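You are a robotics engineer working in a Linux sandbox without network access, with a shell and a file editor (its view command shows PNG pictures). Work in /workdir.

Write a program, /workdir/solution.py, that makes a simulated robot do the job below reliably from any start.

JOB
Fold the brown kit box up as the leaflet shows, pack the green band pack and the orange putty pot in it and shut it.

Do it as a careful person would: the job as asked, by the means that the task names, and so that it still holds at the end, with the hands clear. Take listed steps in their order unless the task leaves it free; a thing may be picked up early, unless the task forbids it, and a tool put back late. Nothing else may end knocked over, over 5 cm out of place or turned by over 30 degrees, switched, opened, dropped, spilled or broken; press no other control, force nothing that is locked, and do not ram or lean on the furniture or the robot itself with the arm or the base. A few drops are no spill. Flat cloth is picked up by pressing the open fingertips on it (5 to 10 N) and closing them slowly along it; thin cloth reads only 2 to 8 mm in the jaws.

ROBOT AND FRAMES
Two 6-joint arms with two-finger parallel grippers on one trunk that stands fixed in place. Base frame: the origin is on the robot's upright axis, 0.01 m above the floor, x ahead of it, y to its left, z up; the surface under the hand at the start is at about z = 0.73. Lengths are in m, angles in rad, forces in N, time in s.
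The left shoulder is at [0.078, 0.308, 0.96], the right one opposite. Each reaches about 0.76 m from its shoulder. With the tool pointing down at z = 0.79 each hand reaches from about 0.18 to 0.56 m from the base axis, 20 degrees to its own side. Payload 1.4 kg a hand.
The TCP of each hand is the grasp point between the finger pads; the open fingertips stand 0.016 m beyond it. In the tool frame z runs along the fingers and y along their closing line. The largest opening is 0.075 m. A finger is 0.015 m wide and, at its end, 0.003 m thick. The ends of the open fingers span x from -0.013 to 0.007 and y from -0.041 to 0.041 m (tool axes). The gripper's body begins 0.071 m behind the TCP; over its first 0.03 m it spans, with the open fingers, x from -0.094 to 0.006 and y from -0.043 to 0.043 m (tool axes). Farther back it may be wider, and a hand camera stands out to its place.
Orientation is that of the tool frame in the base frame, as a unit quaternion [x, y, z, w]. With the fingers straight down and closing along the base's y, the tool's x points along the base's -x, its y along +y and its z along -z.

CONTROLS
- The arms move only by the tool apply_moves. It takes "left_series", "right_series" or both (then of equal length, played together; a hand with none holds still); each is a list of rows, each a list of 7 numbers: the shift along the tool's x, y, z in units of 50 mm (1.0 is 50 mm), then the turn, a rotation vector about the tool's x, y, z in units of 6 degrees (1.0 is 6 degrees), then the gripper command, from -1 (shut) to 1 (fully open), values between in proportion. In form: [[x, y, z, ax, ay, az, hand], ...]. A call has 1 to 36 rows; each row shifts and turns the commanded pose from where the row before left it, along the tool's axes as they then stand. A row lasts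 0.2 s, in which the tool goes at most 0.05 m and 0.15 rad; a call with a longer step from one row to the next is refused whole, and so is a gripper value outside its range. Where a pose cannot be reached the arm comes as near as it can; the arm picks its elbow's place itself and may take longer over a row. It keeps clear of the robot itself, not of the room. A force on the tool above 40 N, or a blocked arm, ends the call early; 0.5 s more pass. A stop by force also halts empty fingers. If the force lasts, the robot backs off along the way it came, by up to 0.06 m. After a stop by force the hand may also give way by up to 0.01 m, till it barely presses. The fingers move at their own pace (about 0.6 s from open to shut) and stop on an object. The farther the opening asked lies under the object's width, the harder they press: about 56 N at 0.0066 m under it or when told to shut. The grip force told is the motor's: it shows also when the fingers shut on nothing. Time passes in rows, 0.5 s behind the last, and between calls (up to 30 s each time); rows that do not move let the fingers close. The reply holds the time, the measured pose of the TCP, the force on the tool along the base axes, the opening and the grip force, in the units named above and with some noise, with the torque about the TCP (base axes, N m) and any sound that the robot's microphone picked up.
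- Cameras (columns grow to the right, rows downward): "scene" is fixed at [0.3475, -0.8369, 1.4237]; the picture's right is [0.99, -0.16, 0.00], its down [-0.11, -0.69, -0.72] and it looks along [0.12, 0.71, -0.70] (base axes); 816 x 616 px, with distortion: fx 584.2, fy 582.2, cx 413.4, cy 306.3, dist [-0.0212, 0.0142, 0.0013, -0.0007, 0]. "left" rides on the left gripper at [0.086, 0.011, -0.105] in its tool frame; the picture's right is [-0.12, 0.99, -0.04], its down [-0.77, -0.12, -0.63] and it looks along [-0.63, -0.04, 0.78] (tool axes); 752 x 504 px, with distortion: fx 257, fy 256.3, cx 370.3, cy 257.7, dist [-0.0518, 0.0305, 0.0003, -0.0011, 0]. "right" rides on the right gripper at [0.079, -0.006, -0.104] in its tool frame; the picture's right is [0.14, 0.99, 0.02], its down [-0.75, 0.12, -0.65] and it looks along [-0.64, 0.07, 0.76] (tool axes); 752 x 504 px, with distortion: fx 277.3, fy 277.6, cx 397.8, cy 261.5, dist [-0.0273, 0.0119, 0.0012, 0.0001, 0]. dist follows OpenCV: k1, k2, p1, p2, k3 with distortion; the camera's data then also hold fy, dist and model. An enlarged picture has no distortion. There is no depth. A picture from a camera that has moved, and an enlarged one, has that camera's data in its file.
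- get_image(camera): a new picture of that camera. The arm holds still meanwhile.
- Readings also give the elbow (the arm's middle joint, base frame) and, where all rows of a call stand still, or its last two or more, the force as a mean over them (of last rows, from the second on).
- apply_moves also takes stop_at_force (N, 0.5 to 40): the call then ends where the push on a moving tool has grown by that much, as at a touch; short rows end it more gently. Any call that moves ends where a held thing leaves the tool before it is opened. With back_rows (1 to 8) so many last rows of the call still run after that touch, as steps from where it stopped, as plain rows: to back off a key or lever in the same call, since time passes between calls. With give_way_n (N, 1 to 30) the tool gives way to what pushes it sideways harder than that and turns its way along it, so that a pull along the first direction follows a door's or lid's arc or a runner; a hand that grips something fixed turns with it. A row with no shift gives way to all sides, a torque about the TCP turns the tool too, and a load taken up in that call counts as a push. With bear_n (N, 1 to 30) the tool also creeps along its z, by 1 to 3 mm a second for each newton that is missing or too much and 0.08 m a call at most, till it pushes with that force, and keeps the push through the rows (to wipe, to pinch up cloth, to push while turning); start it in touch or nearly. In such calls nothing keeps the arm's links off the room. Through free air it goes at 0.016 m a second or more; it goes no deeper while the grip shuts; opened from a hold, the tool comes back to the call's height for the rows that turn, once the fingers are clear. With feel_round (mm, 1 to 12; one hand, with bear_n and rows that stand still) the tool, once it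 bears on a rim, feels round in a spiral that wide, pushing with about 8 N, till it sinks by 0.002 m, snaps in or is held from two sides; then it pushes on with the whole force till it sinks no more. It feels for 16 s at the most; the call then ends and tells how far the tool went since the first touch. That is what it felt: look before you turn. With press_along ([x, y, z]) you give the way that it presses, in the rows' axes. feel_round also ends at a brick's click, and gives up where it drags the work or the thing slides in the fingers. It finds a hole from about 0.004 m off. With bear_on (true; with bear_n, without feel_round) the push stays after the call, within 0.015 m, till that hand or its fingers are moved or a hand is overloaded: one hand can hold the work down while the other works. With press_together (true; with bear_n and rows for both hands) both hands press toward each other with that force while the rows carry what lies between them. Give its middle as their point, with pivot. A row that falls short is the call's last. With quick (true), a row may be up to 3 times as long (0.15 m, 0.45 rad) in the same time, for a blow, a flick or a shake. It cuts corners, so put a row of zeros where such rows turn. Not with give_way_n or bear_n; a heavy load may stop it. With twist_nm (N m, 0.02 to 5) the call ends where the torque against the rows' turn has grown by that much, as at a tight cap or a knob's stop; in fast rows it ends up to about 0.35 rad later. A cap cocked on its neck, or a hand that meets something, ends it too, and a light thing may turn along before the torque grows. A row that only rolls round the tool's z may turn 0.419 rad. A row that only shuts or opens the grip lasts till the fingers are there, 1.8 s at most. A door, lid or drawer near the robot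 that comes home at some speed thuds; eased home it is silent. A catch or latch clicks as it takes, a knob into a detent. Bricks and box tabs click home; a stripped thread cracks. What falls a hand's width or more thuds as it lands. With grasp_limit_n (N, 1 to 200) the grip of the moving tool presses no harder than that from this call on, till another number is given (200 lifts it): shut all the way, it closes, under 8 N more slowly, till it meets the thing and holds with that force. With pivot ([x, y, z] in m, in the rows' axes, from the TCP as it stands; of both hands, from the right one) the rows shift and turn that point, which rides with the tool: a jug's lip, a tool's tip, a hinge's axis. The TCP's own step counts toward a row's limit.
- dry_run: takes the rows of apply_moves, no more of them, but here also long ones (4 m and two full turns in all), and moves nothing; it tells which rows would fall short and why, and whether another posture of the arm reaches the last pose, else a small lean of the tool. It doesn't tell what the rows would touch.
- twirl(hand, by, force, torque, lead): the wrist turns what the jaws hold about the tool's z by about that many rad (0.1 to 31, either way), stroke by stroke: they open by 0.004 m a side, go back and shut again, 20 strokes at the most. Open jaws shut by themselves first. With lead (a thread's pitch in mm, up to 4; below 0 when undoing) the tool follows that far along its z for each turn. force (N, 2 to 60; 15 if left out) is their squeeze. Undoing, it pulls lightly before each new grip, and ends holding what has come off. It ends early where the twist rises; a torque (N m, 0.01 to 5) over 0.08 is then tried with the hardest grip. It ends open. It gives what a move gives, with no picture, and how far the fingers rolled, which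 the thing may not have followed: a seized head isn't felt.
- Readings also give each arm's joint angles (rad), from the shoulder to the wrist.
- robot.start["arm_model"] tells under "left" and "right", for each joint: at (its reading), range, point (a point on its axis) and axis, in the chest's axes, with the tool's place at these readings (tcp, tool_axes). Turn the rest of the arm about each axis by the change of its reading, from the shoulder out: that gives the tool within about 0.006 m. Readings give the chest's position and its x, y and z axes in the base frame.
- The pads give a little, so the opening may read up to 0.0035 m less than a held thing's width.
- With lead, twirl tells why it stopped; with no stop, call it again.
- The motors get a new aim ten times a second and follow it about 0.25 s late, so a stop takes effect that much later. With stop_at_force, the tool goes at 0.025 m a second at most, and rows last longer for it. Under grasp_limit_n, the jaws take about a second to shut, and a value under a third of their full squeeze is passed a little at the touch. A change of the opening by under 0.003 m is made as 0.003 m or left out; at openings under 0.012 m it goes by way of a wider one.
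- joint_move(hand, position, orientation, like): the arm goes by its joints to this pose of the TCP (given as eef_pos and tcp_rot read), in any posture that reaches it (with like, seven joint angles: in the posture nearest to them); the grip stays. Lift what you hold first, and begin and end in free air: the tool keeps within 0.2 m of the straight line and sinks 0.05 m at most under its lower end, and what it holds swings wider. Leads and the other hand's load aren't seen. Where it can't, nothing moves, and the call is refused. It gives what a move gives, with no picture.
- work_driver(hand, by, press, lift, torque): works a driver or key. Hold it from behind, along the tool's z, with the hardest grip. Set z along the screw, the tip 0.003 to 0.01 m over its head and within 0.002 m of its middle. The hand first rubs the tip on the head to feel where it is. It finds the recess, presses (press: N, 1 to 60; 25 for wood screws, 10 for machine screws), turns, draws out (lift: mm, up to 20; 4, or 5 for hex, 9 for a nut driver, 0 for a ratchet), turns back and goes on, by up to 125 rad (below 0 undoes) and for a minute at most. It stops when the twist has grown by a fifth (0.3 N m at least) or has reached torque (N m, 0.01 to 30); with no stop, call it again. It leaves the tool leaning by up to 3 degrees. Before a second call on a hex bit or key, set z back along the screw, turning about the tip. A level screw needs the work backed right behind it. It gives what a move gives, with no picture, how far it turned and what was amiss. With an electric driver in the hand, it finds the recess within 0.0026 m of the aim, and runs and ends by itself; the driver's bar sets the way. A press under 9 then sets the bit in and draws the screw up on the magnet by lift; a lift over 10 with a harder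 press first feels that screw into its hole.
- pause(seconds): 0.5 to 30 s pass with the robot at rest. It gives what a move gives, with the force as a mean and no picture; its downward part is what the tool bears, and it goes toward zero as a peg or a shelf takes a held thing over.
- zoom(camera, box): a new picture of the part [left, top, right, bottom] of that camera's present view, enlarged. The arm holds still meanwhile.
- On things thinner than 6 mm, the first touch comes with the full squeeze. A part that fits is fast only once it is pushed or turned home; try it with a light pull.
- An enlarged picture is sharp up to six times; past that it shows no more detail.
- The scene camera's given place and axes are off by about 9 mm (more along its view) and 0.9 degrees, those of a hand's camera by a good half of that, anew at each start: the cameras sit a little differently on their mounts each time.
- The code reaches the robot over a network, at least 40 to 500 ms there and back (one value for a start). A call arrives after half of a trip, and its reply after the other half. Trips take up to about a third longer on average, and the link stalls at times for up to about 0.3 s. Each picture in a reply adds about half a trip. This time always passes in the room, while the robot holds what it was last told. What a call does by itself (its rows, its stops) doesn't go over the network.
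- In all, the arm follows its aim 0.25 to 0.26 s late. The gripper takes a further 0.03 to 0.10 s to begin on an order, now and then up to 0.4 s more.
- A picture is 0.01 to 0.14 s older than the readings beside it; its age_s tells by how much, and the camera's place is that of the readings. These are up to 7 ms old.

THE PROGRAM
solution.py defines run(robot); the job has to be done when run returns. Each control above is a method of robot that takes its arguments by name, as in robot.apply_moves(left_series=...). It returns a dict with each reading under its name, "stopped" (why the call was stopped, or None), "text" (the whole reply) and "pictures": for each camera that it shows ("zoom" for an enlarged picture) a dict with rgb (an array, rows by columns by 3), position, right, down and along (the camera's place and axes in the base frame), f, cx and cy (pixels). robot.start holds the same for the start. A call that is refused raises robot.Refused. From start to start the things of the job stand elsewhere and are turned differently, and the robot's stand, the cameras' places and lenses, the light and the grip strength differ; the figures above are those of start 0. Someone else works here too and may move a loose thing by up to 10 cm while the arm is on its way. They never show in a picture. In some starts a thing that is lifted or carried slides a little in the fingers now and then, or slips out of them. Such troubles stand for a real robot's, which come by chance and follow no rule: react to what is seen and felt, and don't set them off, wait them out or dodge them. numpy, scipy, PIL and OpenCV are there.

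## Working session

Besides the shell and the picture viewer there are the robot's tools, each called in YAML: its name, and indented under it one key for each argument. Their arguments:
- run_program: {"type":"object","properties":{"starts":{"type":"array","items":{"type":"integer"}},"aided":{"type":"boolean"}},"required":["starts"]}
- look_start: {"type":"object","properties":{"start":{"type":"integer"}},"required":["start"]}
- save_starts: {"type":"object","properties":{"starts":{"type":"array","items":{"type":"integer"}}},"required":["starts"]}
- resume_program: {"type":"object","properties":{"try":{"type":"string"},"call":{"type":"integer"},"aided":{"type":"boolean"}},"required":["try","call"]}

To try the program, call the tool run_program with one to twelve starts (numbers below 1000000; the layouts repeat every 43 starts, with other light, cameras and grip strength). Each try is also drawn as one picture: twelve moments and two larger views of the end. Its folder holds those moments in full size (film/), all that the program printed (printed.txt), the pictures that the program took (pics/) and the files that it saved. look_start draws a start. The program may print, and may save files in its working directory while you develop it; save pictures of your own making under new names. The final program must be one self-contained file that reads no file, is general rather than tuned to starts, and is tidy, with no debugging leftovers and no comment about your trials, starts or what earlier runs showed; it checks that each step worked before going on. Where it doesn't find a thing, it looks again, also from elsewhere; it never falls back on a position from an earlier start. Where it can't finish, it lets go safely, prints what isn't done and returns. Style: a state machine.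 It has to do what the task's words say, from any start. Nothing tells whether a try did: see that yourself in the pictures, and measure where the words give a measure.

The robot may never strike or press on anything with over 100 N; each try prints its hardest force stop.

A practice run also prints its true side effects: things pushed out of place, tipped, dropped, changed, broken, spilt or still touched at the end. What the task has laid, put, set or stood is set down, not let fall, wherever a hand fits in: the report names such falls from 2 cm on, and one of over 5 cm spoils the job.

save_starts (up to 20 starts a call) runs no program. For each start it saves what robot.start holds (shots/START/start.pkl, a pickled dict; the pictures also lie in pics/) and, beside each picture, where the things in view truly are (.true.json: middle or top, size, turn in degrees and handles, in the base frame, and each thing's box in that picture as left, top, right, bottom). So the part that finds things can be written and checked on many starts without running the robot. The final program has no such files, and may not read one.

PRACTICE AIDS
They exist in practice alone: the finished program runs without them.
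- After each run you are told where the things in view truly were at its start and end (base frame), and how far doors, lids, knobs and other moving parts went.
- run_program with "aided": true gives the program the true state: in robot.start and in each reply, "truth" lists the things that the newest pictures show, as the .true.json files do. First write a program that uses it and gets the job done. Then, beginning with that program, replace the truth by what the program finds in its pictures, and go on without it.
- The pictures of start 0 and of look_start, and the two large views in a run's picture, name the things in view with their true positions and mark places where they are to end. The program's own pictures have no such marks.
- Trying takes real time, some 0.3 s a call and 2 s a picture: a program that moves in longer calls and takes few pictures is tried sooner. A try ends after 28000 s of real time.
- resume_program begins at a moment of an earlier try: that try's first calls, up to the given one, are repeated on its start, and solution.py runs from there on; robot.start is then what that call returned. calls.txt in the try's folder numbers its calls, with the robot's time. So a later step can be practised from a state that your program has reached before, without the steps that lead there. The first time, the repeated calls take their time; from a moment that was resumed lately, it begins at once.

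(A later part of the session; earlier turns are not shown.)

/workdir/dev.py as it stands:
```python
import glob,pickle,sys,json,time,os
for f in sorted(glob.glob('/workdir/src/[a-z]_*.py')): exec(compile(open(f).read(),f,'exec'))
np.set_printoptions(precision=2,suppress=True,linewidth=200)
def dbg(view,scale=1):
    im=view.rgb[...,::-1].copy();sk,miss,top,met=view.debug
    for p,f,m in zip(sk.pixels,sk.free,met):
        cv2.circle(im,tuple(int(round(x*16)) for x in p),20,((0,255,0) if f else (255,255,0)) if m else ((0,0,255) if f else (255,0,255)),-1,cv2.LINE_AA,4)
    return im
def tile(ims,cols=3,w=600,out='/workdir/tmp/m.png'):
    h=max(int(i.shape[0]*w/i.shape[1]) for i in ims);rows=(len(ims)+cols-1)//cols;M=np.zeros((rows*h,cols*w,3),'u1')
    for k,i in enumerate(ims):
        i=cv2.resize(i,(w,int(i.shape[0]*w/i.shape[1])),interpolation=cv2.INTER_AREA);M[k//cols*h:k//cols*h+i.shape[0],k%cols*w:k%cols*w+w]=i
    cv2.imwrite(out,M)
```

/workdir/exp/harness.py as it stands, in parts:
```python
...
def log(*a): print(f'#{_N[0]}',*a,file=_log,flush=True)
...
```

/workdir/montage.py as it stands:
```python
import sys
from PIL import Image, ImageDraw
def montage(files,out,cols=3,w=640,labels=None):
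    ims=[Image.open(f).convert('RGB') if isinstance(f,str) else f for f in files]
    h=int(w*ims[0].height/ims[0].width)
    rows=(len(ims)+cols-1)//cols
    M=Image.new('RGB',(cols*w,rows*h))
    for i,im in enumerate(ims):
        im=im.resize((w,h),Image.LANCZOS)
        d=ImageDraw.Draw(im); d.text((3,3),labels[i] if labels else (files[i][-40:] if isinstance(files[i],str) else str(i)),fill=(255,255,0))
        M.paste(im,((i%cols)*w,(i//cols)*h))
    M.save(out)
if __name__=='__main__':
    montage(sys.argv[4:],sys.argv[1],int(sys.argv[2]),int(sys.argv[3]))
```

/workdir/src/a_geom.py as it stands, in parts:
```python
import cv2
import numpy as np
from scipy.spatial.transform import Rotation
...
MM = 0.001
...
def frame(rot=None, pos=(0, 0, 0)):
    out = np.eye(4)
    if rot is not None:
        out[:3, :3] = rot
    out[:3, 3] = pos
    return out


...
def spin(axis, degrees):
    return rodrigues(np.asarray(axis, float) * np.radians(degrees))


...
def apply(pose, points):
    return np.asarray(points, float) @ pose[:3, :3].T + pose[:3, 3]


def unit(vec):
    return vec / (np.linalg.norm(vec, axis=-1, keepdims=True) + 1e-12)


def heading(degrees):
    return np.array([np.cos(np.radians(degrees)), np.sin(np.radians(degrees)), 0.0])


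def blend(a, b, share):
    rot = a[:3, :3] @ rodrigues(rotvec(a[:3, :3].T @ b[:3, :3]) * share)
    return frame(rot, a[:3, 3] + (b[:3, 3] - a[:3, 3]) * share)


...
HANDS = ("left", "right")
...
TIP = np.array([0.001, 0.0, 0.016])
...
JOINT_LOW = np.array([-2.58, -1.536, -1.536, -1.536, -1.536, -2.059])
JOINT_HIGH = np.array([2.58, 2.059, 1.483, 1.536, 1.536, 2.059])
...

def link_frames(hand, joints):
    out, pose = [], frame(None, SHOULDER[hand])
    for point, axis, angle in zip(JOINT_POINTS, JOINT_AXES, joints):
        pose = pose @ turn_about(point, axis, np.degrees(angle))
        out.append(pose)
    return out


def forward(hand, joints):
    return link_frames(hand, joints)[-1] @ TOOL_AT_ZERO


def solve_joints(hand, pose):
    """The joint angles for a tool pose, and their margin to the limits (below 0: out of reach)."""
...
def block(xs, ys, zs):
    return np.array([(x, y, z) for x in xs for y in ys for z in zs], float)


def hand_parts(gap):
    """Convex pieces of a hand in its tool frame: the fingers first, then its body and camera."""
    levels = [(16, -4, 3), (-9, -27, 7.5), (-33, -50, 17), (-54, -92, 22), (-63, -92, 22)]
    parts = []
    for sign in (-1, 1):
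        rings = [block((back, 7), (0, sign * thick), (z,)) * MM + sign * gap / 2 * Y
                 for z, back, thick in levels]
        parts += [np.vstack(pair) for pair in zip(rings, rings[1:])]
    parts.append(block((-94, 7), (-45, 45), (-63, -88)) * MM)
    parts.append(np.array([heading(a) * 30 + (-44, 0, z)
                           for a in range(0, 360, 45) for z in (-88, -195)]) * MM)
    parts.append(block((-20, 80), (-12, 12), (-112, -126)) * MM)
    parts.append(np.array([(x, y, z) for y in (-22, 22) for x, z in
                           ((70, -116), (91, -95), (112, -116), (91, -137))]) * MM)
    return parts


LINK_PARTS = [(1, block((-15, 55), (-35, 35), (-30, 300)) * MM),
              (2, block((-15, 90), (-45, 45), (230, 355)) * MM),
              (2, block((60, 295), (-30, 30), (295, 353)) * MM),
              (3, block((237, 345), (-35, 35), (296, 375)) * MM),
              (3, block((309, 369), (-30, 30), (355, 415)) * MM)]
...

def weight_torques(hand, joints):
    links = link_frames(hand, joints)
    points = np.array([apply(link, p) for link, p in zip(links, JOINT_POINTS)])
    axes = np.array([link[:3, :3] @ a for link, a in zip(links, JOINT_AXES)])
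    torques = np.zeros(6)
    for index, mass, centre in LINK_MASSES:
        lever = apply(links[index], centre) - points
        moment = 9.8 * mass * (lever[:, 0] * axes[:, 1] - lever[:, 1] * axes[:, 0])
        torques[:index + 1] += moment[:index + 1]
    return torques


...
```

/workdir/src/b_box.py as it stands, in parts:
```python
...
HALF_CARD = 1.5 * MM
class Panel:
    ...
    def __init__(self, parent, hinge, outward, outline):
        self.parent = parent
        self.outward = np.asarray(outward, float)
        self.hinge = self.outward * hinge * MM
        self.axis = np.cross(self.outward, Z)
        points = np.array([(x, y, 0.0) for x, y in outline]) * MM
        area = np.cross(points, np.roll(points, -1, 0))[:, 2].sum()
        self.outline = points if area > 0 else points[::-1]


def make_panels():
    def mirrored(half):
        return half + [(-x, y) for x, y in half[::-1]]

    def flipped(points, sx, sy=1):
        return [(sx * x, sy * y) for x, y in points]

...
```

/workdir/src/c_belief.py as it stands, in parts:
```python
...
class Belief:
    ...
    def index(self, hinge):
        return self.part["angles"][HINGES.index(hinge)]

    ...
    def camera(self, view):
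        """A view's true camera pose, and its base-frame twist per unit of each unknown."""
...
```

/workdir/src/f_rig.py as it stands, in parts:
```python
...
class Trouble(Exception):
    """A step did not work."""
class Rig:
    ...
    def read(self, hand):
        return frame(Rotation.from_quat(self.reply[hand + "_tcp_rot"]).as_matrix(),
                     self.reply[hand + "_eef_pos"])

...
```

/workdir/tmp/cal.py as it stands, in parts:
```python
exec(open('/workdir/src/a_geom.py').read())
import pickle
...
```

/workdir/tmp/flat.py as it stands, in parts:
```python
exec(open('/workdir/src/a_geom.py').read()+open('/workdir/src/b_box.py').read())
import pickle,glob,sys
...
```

resume_program:
  try: "013_start15"
  call: 67
  aided: true

```text
start 15: the program ran to its end; ended at 194 s after 35 calls; force stops 0; side effects: kit box is still touched; picture: runs/014_start15/film.png
truly, at the start (base frame, m): brown kit box middle [0.433, -0.085, 0.738], turned -160.0 degrees; green band pack middle [0.64, 0.066, 0.755], turned 105.0 degrees; brown kit box inside top [0.434, -0.086, 0.739], turned -160.0 degrees; orange putty pot middle [0.646, -0.069, 0.758], turned 53.0 degrees; brown kit box right side middle [0.322, -0.124, 0.738], turned to 0.0 degrees (shut 90.0, open 0.0); brown kit box inner wall middle [0.377, 0.073, 0.738], turned to -0.0 degrees (shut 90.0, open 0.0); brown kit box right back ear middle [0.358, -0.226, 0.738], turned to 0.0 degrees (shut 90.0, open 0.0); suction unit middle [0.404, 0.22, 0.795], turned -178.0 degrees; brown kit box wall top middle [0.387, 0.045, 0.738], turned to -0.0 degrees (shut 90.0, open 0.0); brown kit box front wall middle [0.397, 0.017, 0.738], turned to -0.0 degrees (shut 90.0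, open 0.0); brown kit box right front ear middle [0.286, -0.023, 0.738], turned to -0.0 degrees (shut 90.0, open 0.0); brown kit box back wall middle [0.469, -0.187, 0.738], turned to -0.0 degrees (shut 90.0, open 0.0); brown kit box right lid wing middle [0.404, -0.323, 0.738], turned to 0.0 degrees (shut 90.0, open 0.0); brown kit box left front ear middle [0.508, 0.056, 0.738], turned to -0.0 degrees (shut 90.0, open 0.0); brown kit box lid middle [0.504, -0.284, 0.738], turned to 0.0 degrees (shut 90.0, open 0.0); green plug middle [0.302, 0.305, 0.753], turned 92.0 degrees
truly, at the end (base frame, m): brown kit box middle [0.459, -0.097, 0.738], turned -161.0 degrees; green band pack middle [0.64, 0.066, 0.755], turned 105.0 degrees; brown kit box inside top [0.46, -0.099, 0.739], turned -161.0 degrees; orange putty pot middle [0.646, -0.069, 0.758], turned 53.0 degrees; brown kit box front wall middle [0.424, 0.005, 0.738], turned to 0.0 degrees (shut 90.0, open 0.0); brown kit box right side middle [0.348, -0.135, 0.743], turned to 11.2 degrees (shut 90.0, open 0.0); brown kit box wall top middle [0.414, 0.034, 0.738], turned to -0.0 degrees (shut 90.0, open 0.0); brown kit box right back ear middle [0.383, -0.237, 0.743], turned to 0.0 degrees (shut 90.0, open 0.0); brown kit box inner wall middle [0.405, 0.061, 0.738], turned to -0.0 degrees (shut 90.0, open 0.0); brown kit box right front ear middle [0.313, -0.033, 0.743], turned to 0.0 degrees (shut 90.0, open 0.0); brown kit box left side middle [0.571, -0.059, 0.738], turned to 0.0 degrees (shut 90.0, open 0.0); brown kit box left front ear middle [0.536, 0.043, 0.738], turned to 0.0 degrees (shut 90.0, open 0.0); brown kit box back wall middle [0.494, -0.2, 0.738], turned to 0.0 degrees (shut 90.0, open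 0.0); brown kit box right lid wing middle [0.427, -0.335, 0.738], turned to 0.0 degrees (shut 90.0, open 0.0); brown kit box left back ear middle [0.605, -0.161, 0.738], turned to 0.0 degrees (shut 90.0, open 0.0); kit goods board middle [0.643, 0.022, 0.741], turned -78.0 degrees
truly, parts that move: brown kit box right side turns from 90 (shut) to 0 (open) degrees: 0 at the start, 0 to 33.3 on the way, 11.2 at the end; brown kit box inner wall turns from 90 (shut) to 0 (open) degrees: -0 at the start, -0 to -0 on the way, -0 at the end; brown kit box right back ear turns from 90 (shut) to 0 (open) degrees: 0 at the start, 0 to 0 on the way, 0 at the end; brown kit box wall top turns from 90 (shut) to 0 (open) degrees: -0 at the start, -0 to -0 on the way, -0 at the end; brown kit box front wall turns from 90 (shut) to 0 (open) degrees: -0 at the start, -0 to -0 on the way, 0 at the end; brown kit box right front ear turns from 90 (shut) to 0 (open) degrees: -0 at the start, -0 to -0 on the way, 0 at the end; brown kit box back wall turns from 90 (shut) to 0 (open) degrees: -0 at the start, -0 to -0 on the way, 0 at the end; brown kit box right lid wing turns from 90 (shut) to 0 (open) degrees: 0 at the start, 0 to 0 on the way, 0 at the end
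```

```bash
cd /workdir && cat $(./last)/log.txt; python3 montage.py tmp/m.png 3 500 $(ls $(./last)/pics/*.png | tail -3)
```

```text
#67 [(array([-0.5,  0.5,  0.2,  0.4, -0.4,  1.6]), np.float64(0.5028539364228439)), (array([-0.8,  0.8, -0.3,  0.7, -0.2,  1.1]), np.float64(0.6610088665368657)), (array([-0.8,  0.9, -0.1,  0.4, -0.2,  1.1]), np.float64(0.8339275601174445))]
#69 t124.4 left tip [-3.5 44.4 -2.9] lag [ 18.6 -34.3  20. ] F [-1.8  2.2 19. ] gap 0.0
#70 t126.9 right tip [-139.3  -41.7    6.8] lag [-14.7  -1.9  -4.6] F [-7.2  0.6  3. ] gap 0.0
#71 t126.9 near=11.2
#73 t129.1 near=11.0
#74 t132.6 right tip [-114.   -41.6   21.9] lag [-2.  -1.6  0. ] F [ 0.1  1.2 -3.8] gap 0.0
#75 t132.6 near=11.2
#77 t135.0 near=11.2
#78 t138.9 right tip [-99.3 -41.1  31.6] lag [ 0.8 -1.1  1.6] F [-3.8 -0.2 -0.3] gap 0.0
#79 t138.9 near=11.2
#81 t141.3 near=11.2
#82 t145.2 right tip [-89.4 -40.9  39.5] lag [ 0.7 -0.8  1.4] F [-2.2  0.2  0.9] gap 0.0
#83 t145.2 near=11.2
#85 t147.9 near=11.2
#86 t151.9 right tip [-79.6 -41.6  39.8] lag [ 0.4 -1.6  1.8] F [-2.2  0.5  0.7] gap 0.0
#87 t151.9 near=11.2
#89 t154.5 near=11.2
#90 t158.7 right tip [-80.  -41.1  33.1] lag [-10.2  -1.3  -2.5] F [-8.1 -0.5  2.6] gap 0.0
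#91 t158.7 near=11.2
#93 t161.7 near=11.2
#94 t166.2 right tip [-82.8 -40.7  22.5] lag [-23.4  -1.2  -6.6] F [-14.6  -1.5   6. ] gap 0.0
#95 t166.2 near=11.2
#97 t169.0 near=11.2
#99 t190.9 near=11.2
#102 fit r80/104 s232/277 l123/124 box [ 460. -101.  737.] 18.9 d [ 1. -4. -1.] 0  near=11/11
#102 CHECKPOINT 
```

View /workdir/tmp/m.png

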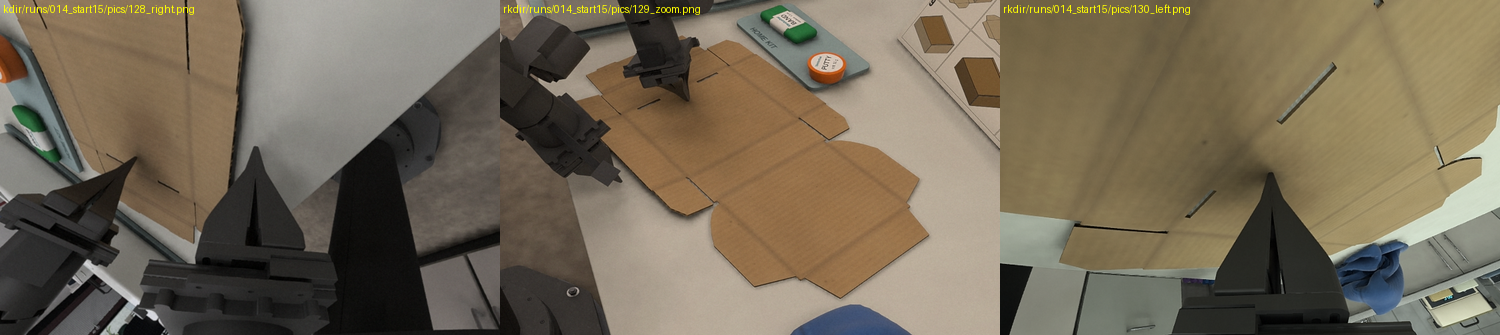

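```bash
cd /workdir && cat tmp/top.py; ls shots/0 shots/0/pics; python3 - <<'EOF'
import json,glob,collections
c=collections.Counter()
for s in range(20):
    T={}
    for f in glob.glob(f'shots/{s}/pics/*.true.json'):
        d=json.load(open(f))
        for t in (d if isinstance(d,list) else d.get('things',d)): T[t['name']]=t
    for n in T:
        if 'kit box' not in n: c[n]+=1
    if s==0: print(T['brown kit box'])
print(c)
EOF
```

```text
import pickle,numpy as np,cv2
out=[]
for s in range(20):
    c=pickle.load(open(f'shots/{s}/start.pkl','rb'))['pictures']['scene']
    k=360
    xs=np.arange(.95,0,-1/k);ys=np.arange(.4,-.75,-1/k)
    Y,X=np.meshgrid(ys,xs)
    P=np.stack([X,Y,0*X+.742],-1)-c['position']
    u=c['cx']+c['f']*(P@c['right'])/(P@c['along']);v=c['cy']+c['fy']*(P@c['down'])/(P@c['along'])
    o=cv2.remap(c['rgb'][...,::-1].copy(),u.astype('f4'),v.astype('f4'),cv2.INTER_LINEAR)
    for x in (.19,.4,.6): cv2.line(o,(0,int((.95-x)*k)),(500,int((.95-x)*k)),(0,0,255) if x<.2 else (255,200,0))
    for y in (.3,0,-.3): cv2.line(o,(int((.4-y)*k),0),(int((.4-y)*k),500),(255,200,0))
    cv2.putText(o,str(s),(5,20),0,.7,(0,255,255),2)
    out.append(o)
cv2.imwrite('tmp/m.png',np.vstack([np.hstack(out[i:i+5]) for i in range(0,20,5)]))
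shots/0:
pics
start.pkl

shots/0/pics:
000_left.json
000_left.png
000_left.true.json
000_right.json
000_right.png
000_right.true.json
000_scene.json
000_scene.png
000_scene.true.json
{'name': 'brown kit box', 'centre': [0.387, -0.178, 0.732], 'size': [0.183, 0.163, 0.003], 'yaw': -168.0, 'tilt': 0, 'foot_top_z': [0.73, 0.733], 'box': [-47, 222, 24, 278]}
Counter({'green band pack': 20, 'orange putty pot': 20, 'green plug': 14, 'blue plug': 13, 'red plug': 13, 'suction unit': 13, 'black plug': 12, 'yellow plug': 12, 'blue lead': 8, 'red lead': 7, 'black lead': 5, 'yellow lead': 3, 'blue shorts': 2, 'green lead': 1, 'muscle stimulator': 1})
```

```bash
cd /workdir && python3 tmp/top.py
```

```text
(no output)
```

View /workdir/tmp/m.png

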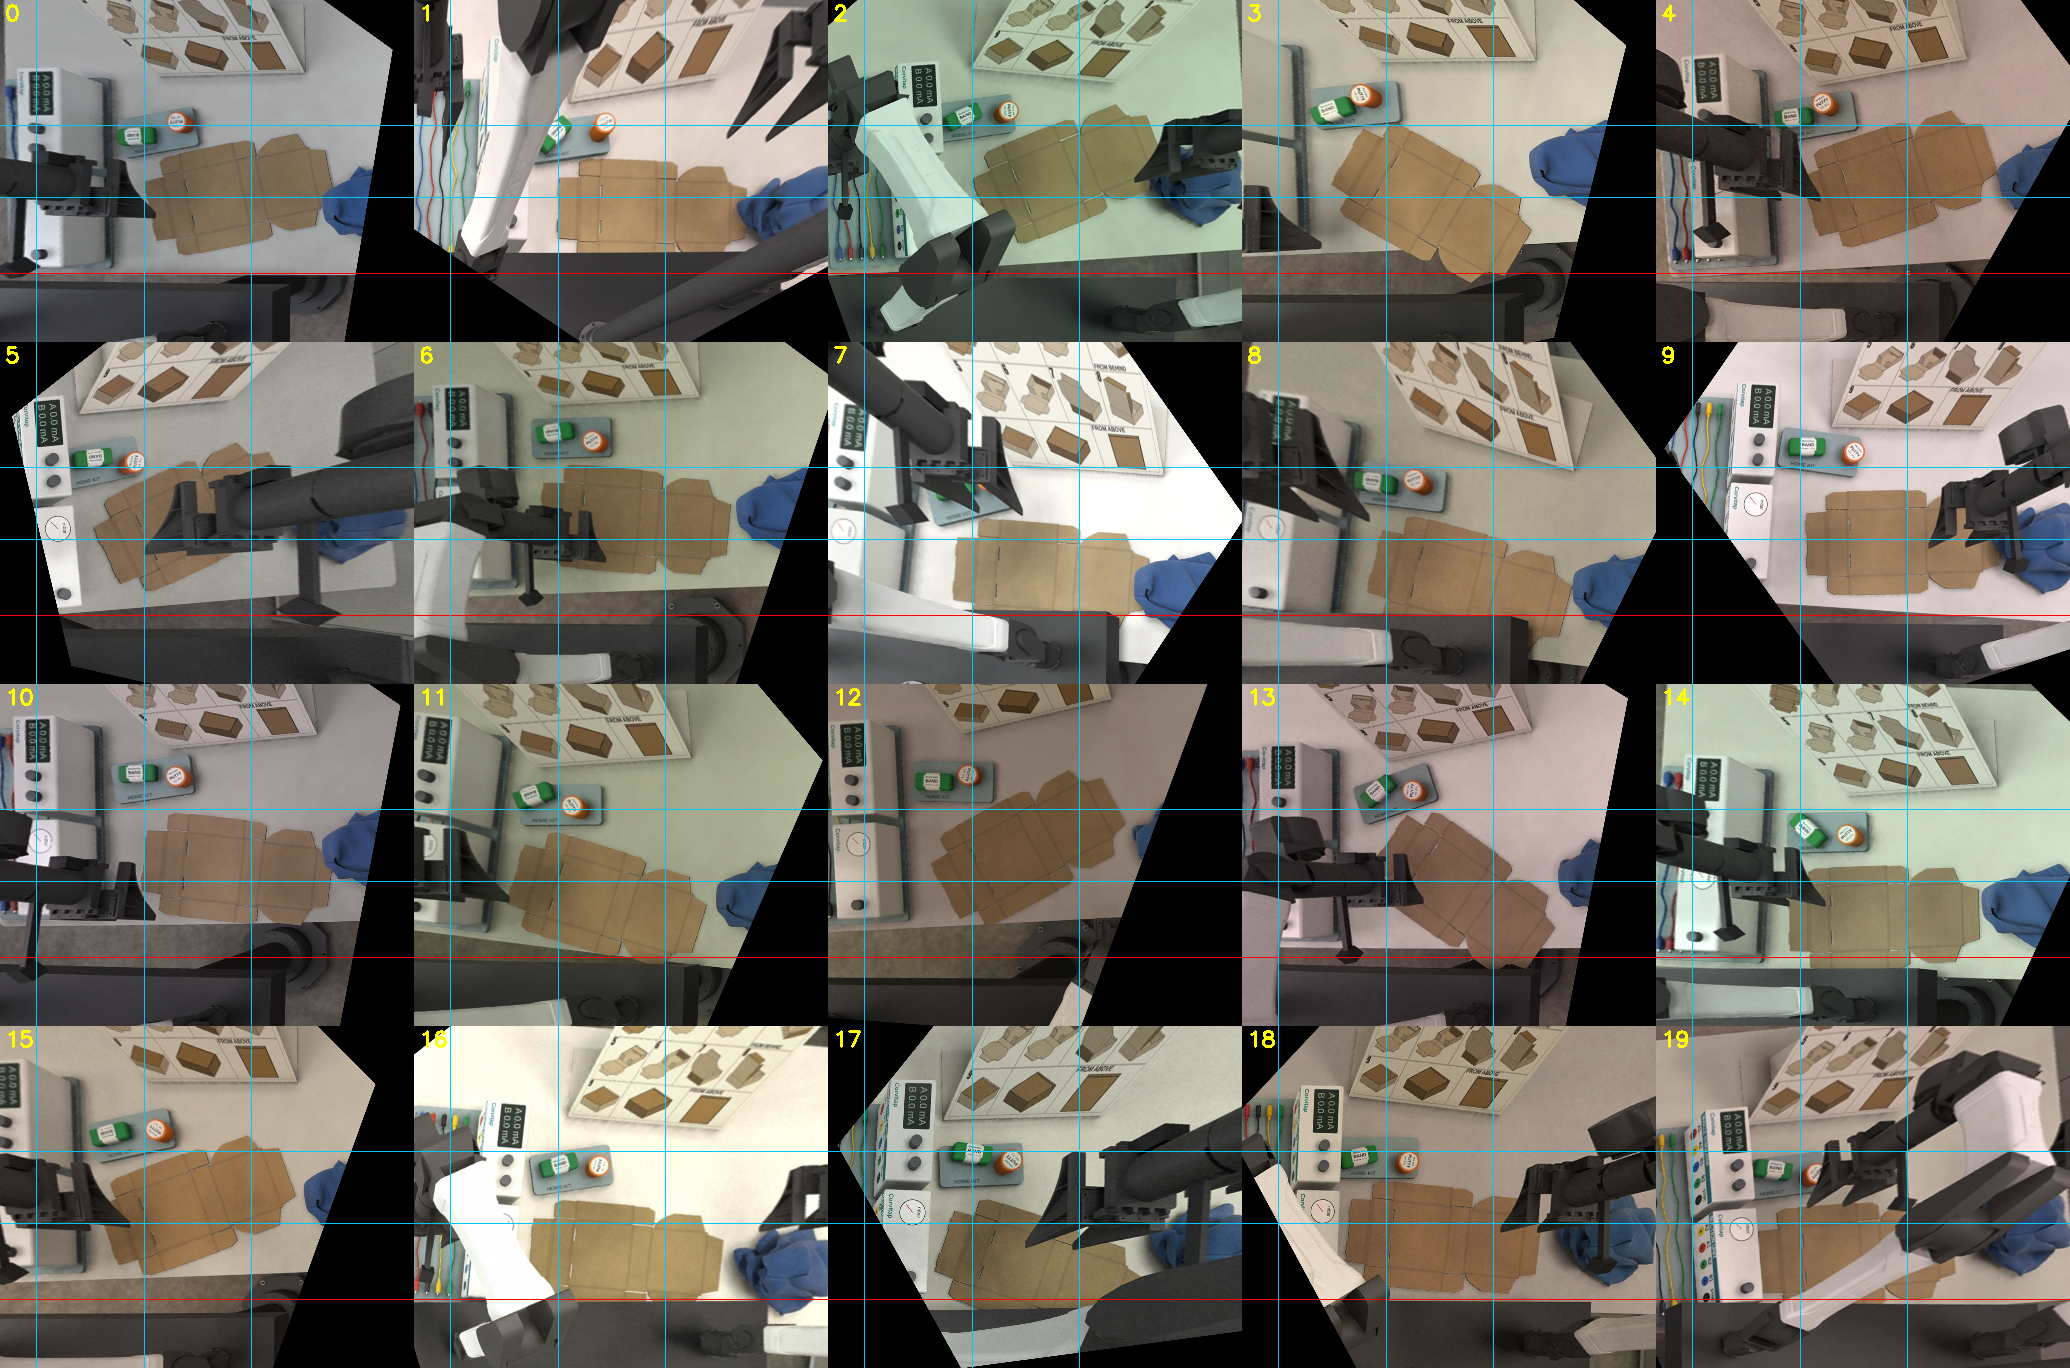

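```bash
cd /workdir && cat > tmp/lay.py <<'EOF'
exec(open('dev.py').read())
for s in range(20):
    T={}
    for f in glob.glob(f'shots/{s}/pics/*.true.json'):
        d=json.load(open(f))
        for t in (d if isinstance(d,list) else d.get('things',d)): T[t['name']]=t
    b=T['brown kit box'];B=frame(spin(Z,b['yaw']-180),b['centre'])
    st=pickle.load(open(f'shots/{s}/start.pkl','rb'))
    fy=apply(B,[[85e-3,.19,0],[-85e-3,.19,0]])[:,1].max()
    su=T.get('suction unit')
    g,o=T['green band pack'],T['orange putty pot']
    print(s,np.array(b['centre'][:2]),round(b['yaw']%360-180),'front',round(fy,2),'unit',su and (round(su['centre'][1]-.055,2),round(su['yaw']%360-180)),'band',np.array(g['centre'][:2]),round(g['yaw']%180),'pot',np.array(o['centre'][:2]),'cam',np.array(st['pictures']['scene']['position']),'L',np.array(st['left_eef_pos']),'R',np.array(st['right_eef_pos']))
EOF
python3 tmp/lay.py
```

```text
0 [ 0.39 -0.18] 12 front 0.03 unit None band [0.56 0.03] 94 pot [ 0.59 -0.1 ] cam [ 0.35 -0.84  1.42] L [0.37 0.46 0.94] R [ 0.34 -0.2   0.94]
1 [ 0.37 -0.18] -2 front 0.01 unit (0.14, -2) band [0.56 0.03] 136 pot [ 0.58 -0.1 ] cam [-0.24  0.43  1.38] L [0.29 0.41 0.96] R [ 0.32 -0.23  0.96]
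2 [ 0.44 -0.22] 22 front -0.01 unit None band [0.61 0.03] 115 pot [ 0.62 -0.09] cam [0.19 0.58 1.59] L [0.38 0.44 0.94] R [ 0.38 -0.27  0.94]
3 [ 0.42 -0.09] -30 front 0.11 unit (0.18, 2) band [0.64 0.09] 110 pot [ 0.67 -0.01] cam [ 0.33 -0.85  1.41] L [0.31 0.11 0.96] R [ 0.3  -0.14  0.98]
4 [ 0.43 -0.2 ] 17 front 0.01 unit None band [0.61 0.01] 97 pot [ 0.64 -0.08] cam [ 0.19 -0.74  1.51] L [0.29 0.41 0.98] R [ 0.33 -0.21  0.98]
5 [ 0.43 -0.05] 25 front 0.15 unit (0.27, 5) band [0.61 0.17] 96 pot [0.6  0.07] cam [0.33 0.62 1.31] L [0.35 0.18 0.96] R [ 0.4  -0.3   0.96]
6 [ 0.45 -0.13] -5 front 0.07 unit (0.13, 2) band [0.68 0.01] 100 pot [ 0.66 -0.1 ] cam [ 0.25 -0.92  1.78] L [0.32 0.1  0.96] R [ 0.32 -0.23  0.95]
7 [ 0.29 -0.15] -4 front 0.05 unit (0.17, -6) band [0.51 0.03] 102 pot [ 0.53 -0.07] cam [ 0.01 -0.74  1.45] L [0.29 0.41 0.99] R [ 0.31 -0.3   0.99]
8 [ 0.28 -0.18] -14 front 0.03 unit (0.09, -7) band [ 0.52 -0.02] 83 pot [ 0.52 -0.13] cam [ 0.04 -0.82  1.43] L [0.3  0.39 0.95] R [ 0.28 -0.28  1.03]
9 [ 0.4  -0.19] 2 front -0.0 unit None band [0.66 0.01] 90 pot [ 0.64 -0.11] cam [0.06 0.37 1.66] L [0.29 0.4  0.96] R [ 0.33 -0.22  0.96]
10 [ 0.43 -0.19] -5 front 0.0 unit None band [ 0.69 -0.  ] 93 pot [ 0.68 -0.12] cam [ 0.4  -0.83  1.51] L [0.29 0.4  0.95] R [ 0.33 -0.22  0.99]
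11 [ 0.35 -0.08] -16 front 0.13 unit (0.16, -6) band [0.61 0.04] 111 pot [ 0.57 -0.08] cam [ 0.24 -0.78  1.43] L [0.32 0.08 0.95] R [ 0.3  -0.15  0.99]
12 [ 0.48 -0.08] 28 front 0.13 unit (0.2, 3) band [0.69 0.11] 88 pot [0.7  0.01] cam [ 0.41 -0.58  1.72] L [0.26 0.46 1.02] R [ 0.26 -0.46  0.99]
13 [ 0.4  -0.14] -35 front 0.07 unit None band [0.64 0.04] 130 pot [ 0.64 -0.07] cam [ 0.37 -0.75  1.6 ] L [0.28 0.42 0.99] R [ 0.35 -0.19  0.95]
14 [ 0.31 -0.18] 2 front 0.01 unit None band [ 0.55 -0.06] 46 pot [ 0.53 -0.18] cam [ 0.09 -1.11  1.7 ] L [0.3  0.38 0.96] R [ 0.3  -0.26  0.96]
15 [ 0.43 -0.09] 20 front 0.12 unit (0.17, 2) band [0.64 0.07] 105 pot [ 0.65 -0.07] cam [ 0.29 -0.77  1.43] L [0.32 0.09 0.95] R [ 0.36 -0.15  0.95]
16 [ 0.29 -0.1 ] -5 front 0.1 unit (0.17, -6) band [0.54 0.03] 106 pot [ 0.53 -0.08] cam [0.15 0.5  1.65] L [0.28 0.43 1.  ] R [ 0.31 -0.3   1.  ]
17 [ 0.29 -0.08] -20 front 0.13 unit (0.2, -4) band [0.58 0.04] 79 pot [ 0.55 -0.05] cam [0.13 0.52 1.38] L [0.26 0.09 1.  ] R [ 0.37 -0.24  0.96]
18 [ 0.35 -0.08] -5 front 0.12 unit (0.18, -1) band [0.56 0.1 ] 102 pot [ 0.54 -0.03] cam [0.11 0.49 1.67] L [0.27 0.45 0.99] R [ 0.3  -0.14  1.01]
19 [ 0.33 -0.05] 5 front 0.14 unit (0.22, 5) band [0.56 0.12] 82 pot [0.54 0.02] cam [-0.13  1.1   1.81] L [0.36 0.17 0.96] R [ 0.4  -0.3   0.96]
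```

```bash
cd /workdir && python3 - <<'EOF'
s=open('src/a_geom.py').read()
s=s.replace("import cv2\n","import functools\nimport itertools\n\nimport cv2\n",1)
a=s.index("def hand_parts(gap):");b=s.index("LINK_PARTS =")
s=s[:a]+'''@functools.lru_cache(200)
def hand_parts(gap):
    """Convex pieces of a hand in its tool frame: the fingers from their tips, body and camera."""
    levels = [(16, -4, 3), (-9, -27, 7.5), (-33, -50, 17), (-54, -92, 22), (-63, -92, 22)]
    parts = [np.vstack([block((back, 7), (0, sign * thick), (z,)) * MM + sign * gap / 2 * Y
                        for z, back, thick in pair])
             for pair in zip(levels, levels[1:]) for sign in (-1, 1)]
    parts.append(block((-94, 7), (-45, 45), (-63, -88)) * MM)
    for first in (0, 45):
        parts.append(np.array([heading(a) * 30 + (-44, 0, z)
                               for a in range(first, 360, 90) for z in (-88, -195)]) * MM)
    parts.append(block((-20, 80), (-12, 12), (-112, -126)) * MM)
    parts.append(np.array([(x, y, z) for y in (-22, 22) for x, z in
                           ((70, -116), (91, -95), (112, -116), (91, -137))]) * MM)
    return np.array(parts)


'''+s[b:]
s=s.replace('''def blend(a''','''def shifted(pose, way):
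    return frame(pose[:3, :3], pose[:3, 3] + way)


def blend(a''')
s=s.replace('''def link_frames(''','''def lowest_tip(rot, y=0.0):
    """The point across a fingertip's flat end that meets the table first."""
    return np.array([0.0015 - 0.0055 * np.clip(rot[2, 0] * 20, -1, 1), y, TIP[2]])


def link_frames(''')
s=s.replace('''def weight_torques(''','''def arm_parts(hand, pose, gap, joints=None):
    links = link_frames(hand, solve_joints(hand, pose)[0] if joints is None else joints)
    return np.concatenate([apply(pose, hand_parts(gap)), [apply(links[i], p) for i, p in LINK_PARTS]])


def weight_torques(''')
open('src/a_geom.py','w').write(s)

s=open('src/b_box.py').read()
s=s.replace('''        self.outline = points if area > 0 else points[::-1]
''','''        self.outline = points if area > 0 else points[::-1]
        self.length = ((points - self.hinge) @ self.outward).max()
        self.slab = block(*zip(points.min(0) - HALF_CARD * Z, points.max(0) + HALF_CARD * Z))
        self.hinge = self.hinge + self.axis * (self.slab.mean(0) @ self.axis)

    def spot(self, out, along=0.0, up=0.0):
        """The point so far out from the hinge's middle, along the hinge and above the card's middle."""
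        return self.hinge + out * self.outward + along * self.axis + up * Z
''')
open('src/b_box.py','w').write(s)
EOF
cat > src/e_room.py <<'EOF'


# ----------------------------------------------------------------------------
# Room to move
# ----------------------------------------------------------------------------

DIRECTIONS = np.array([heading(137.5 * i) * np.sqrt(1 - z * z) + z * Z
                       for i, z in enumerate(np.linspace(0.005, 0.995, 90))] + [X, Y, Z])
AMPLE = 20 * MM
FINGER_PARTS = 6


class Space:
    """What one arm has to keep clear of: convex pieces, each with the distance to be kept."""

    def __init__(self, hand, table, pieces, offsets):
        self.hand, self.table, self.offsets = hand, table, offsets
        corners = np.array([piece for piece, _ in pieces])
        normals = unit(np.cross(corners[:, 4] - corners[:, 0], corners[:, 2] - corners[:, 0]))
        self.directions = np.vstack([DIRECTIONS, np.unique(normals[:30].round(2), axis=0)]).T
        extents = (corners @ self.directions).astype(np.float32)
        self.low, self.high = extents.min(1), extents.max(1)
        self.needs = np.empty((len(hand_parts(0.0)) + len(LINK_PARTS), len(pieces)))
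        for column, (_, need) in zip(self.needs.T, pieces):
            column[:FINGER_PARTS], column[FINGER_PARTS:] = np.broadcast_to(need, 2)

    def room(self, pose, gap, enough=-1.0):
        """The least spare distance of the arm at this pose; joint margins count like distances."""
        joints, margin = solve_joints(self.hand, pose)
        read = joints + self.offsets
        margin = (min(margin, (read - JOINT_LOW).min(), (JOINT_HIGH - read).min()) - 0.05) * 0.1
        if margin < enough:
            return margin
        parts = arm_parts(self.hand, pose, gap, joints)
        extents = (parts @ self.directions).astype(np.float32)
        gaps = np.maximum(extents.min(1)[:, None] - self.high, self.low - extents.max(1)[:, None])
        self.last = gaps.max(2) - self.needs
        return min(margin, self.last.min(), parts[4:, :, 2].min() - self.table - 8 * MM)

    def sweep(self, corners):
        """The poses along straight lines in joint space."""
        for a, b in zip(corners, corners[1:]):
            count = int(np.abs((b - a) * [3, 3, 2, 1.5, 1.5, 1]).max() / 0.13) + 1
            for share in np.arange(1, count + 1) / count:
                yield forward(self.hand, a + (b - a) * share)

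    def route(self, start, goal, gap):
        """Poses that lead through free air from start to goal."""
        def joints(pose):
            return solve_joints(self.hand, pose)[0]

        ends = joints(start), joints(goal)
        ends_room = [min(self.room(pose, gap), 10 * MM) - 3 * MM for pose in (start, goal)]

        def shortfall(pose):
            return min(10 * MM, *(room + 0.1 * np.linalg.norm(pose[:3, 3] - end[:3, 3])
                                  for room, end in zip(ends_room, (start, goal)))) - self.room(pose, gap)

        def detours():
            yield []
            for height in (0.03, 0.06, 0.1, 0.15):
                over = [joints(shifted(pose, height * Z)) for pose in (start, goal)]
                yield from (over[:1], over[1:], over)
            chance = np.random.default_rng(0)
            for spread in np.linspace(0.1, 0.6, 400):
                share = chance.random()
                yield [end + (PARKED[self.hand] - end) * share * chance.random(6) + chance.normal(0, spread / 2, 6)
                       for end in ends]

        for detour in detours():
            corners = [ends[0], *detour, ends[1]]
            if all(shortfall(pose) <= 0 for pose in self.sweep(corners)):
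                return list(self.sweep(corners))[:-1] + [goal]
        raise Trouble("the %s arm finds no free way" % self.hand)


PARKED = {"left": np.array([0.6, -0.3, 0.15, 1.25, 0.0, 0.0]),
          "right": np.array([-0.6, -0.3, 0.15, 1.25, 0.0, 0.0])}


def roomiest(options, least=-3 * MM):
    """Of options (cost, checks, result), the result with the most room after its cost."""
    best, found = -np.inf, None
    for cost, checks, result in sorted(options, key=lambda option: option[0]):
        room = AMPLE
        if room - cost <= best:
            break
        for space, pose, gap in checks:
            room = min(room, space.room(pose, gap, max(best + cost, least)))
            if room - cost <= best or room < least:
                break
        else:
            best, found = room - cost, result
    if found is None:
        raise Trouble("no hand has room for the next step")
    log('roomiest', round(best * 1000, 1))
    return found
EOF
cat > tmp/t3.py <<'EOF'
exec(open('dev.py').read())
for h in HANDS:
    P=forward(h,PARKED[h]);p=arm_parts(h,P,.075);print(P,p.min((0,1)),p.max((0,1)))
EOF
python3 tmp/t3.py
```

```text
[[-0.74 -0.56  0.37  0.26]
 [-0.5   0.83  0.26  0.44]
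 [-0.45  0.   -0.89  1.07]
 [ 0.    0.    0.    1.  ]] [-0.05  0.2   0.92] [0.34 0.52 1.36]
[[-0.74  0.56  0.37  0.26]
 [ 0.5   0.83 -0.26 -0.44]
 [-0.45  0.   -0.89  1.07]
 [ 0.    0.    0.    1.  ]] [-0.05 -0.52  0.92] [ 0.34 -0.2   1.36]
```

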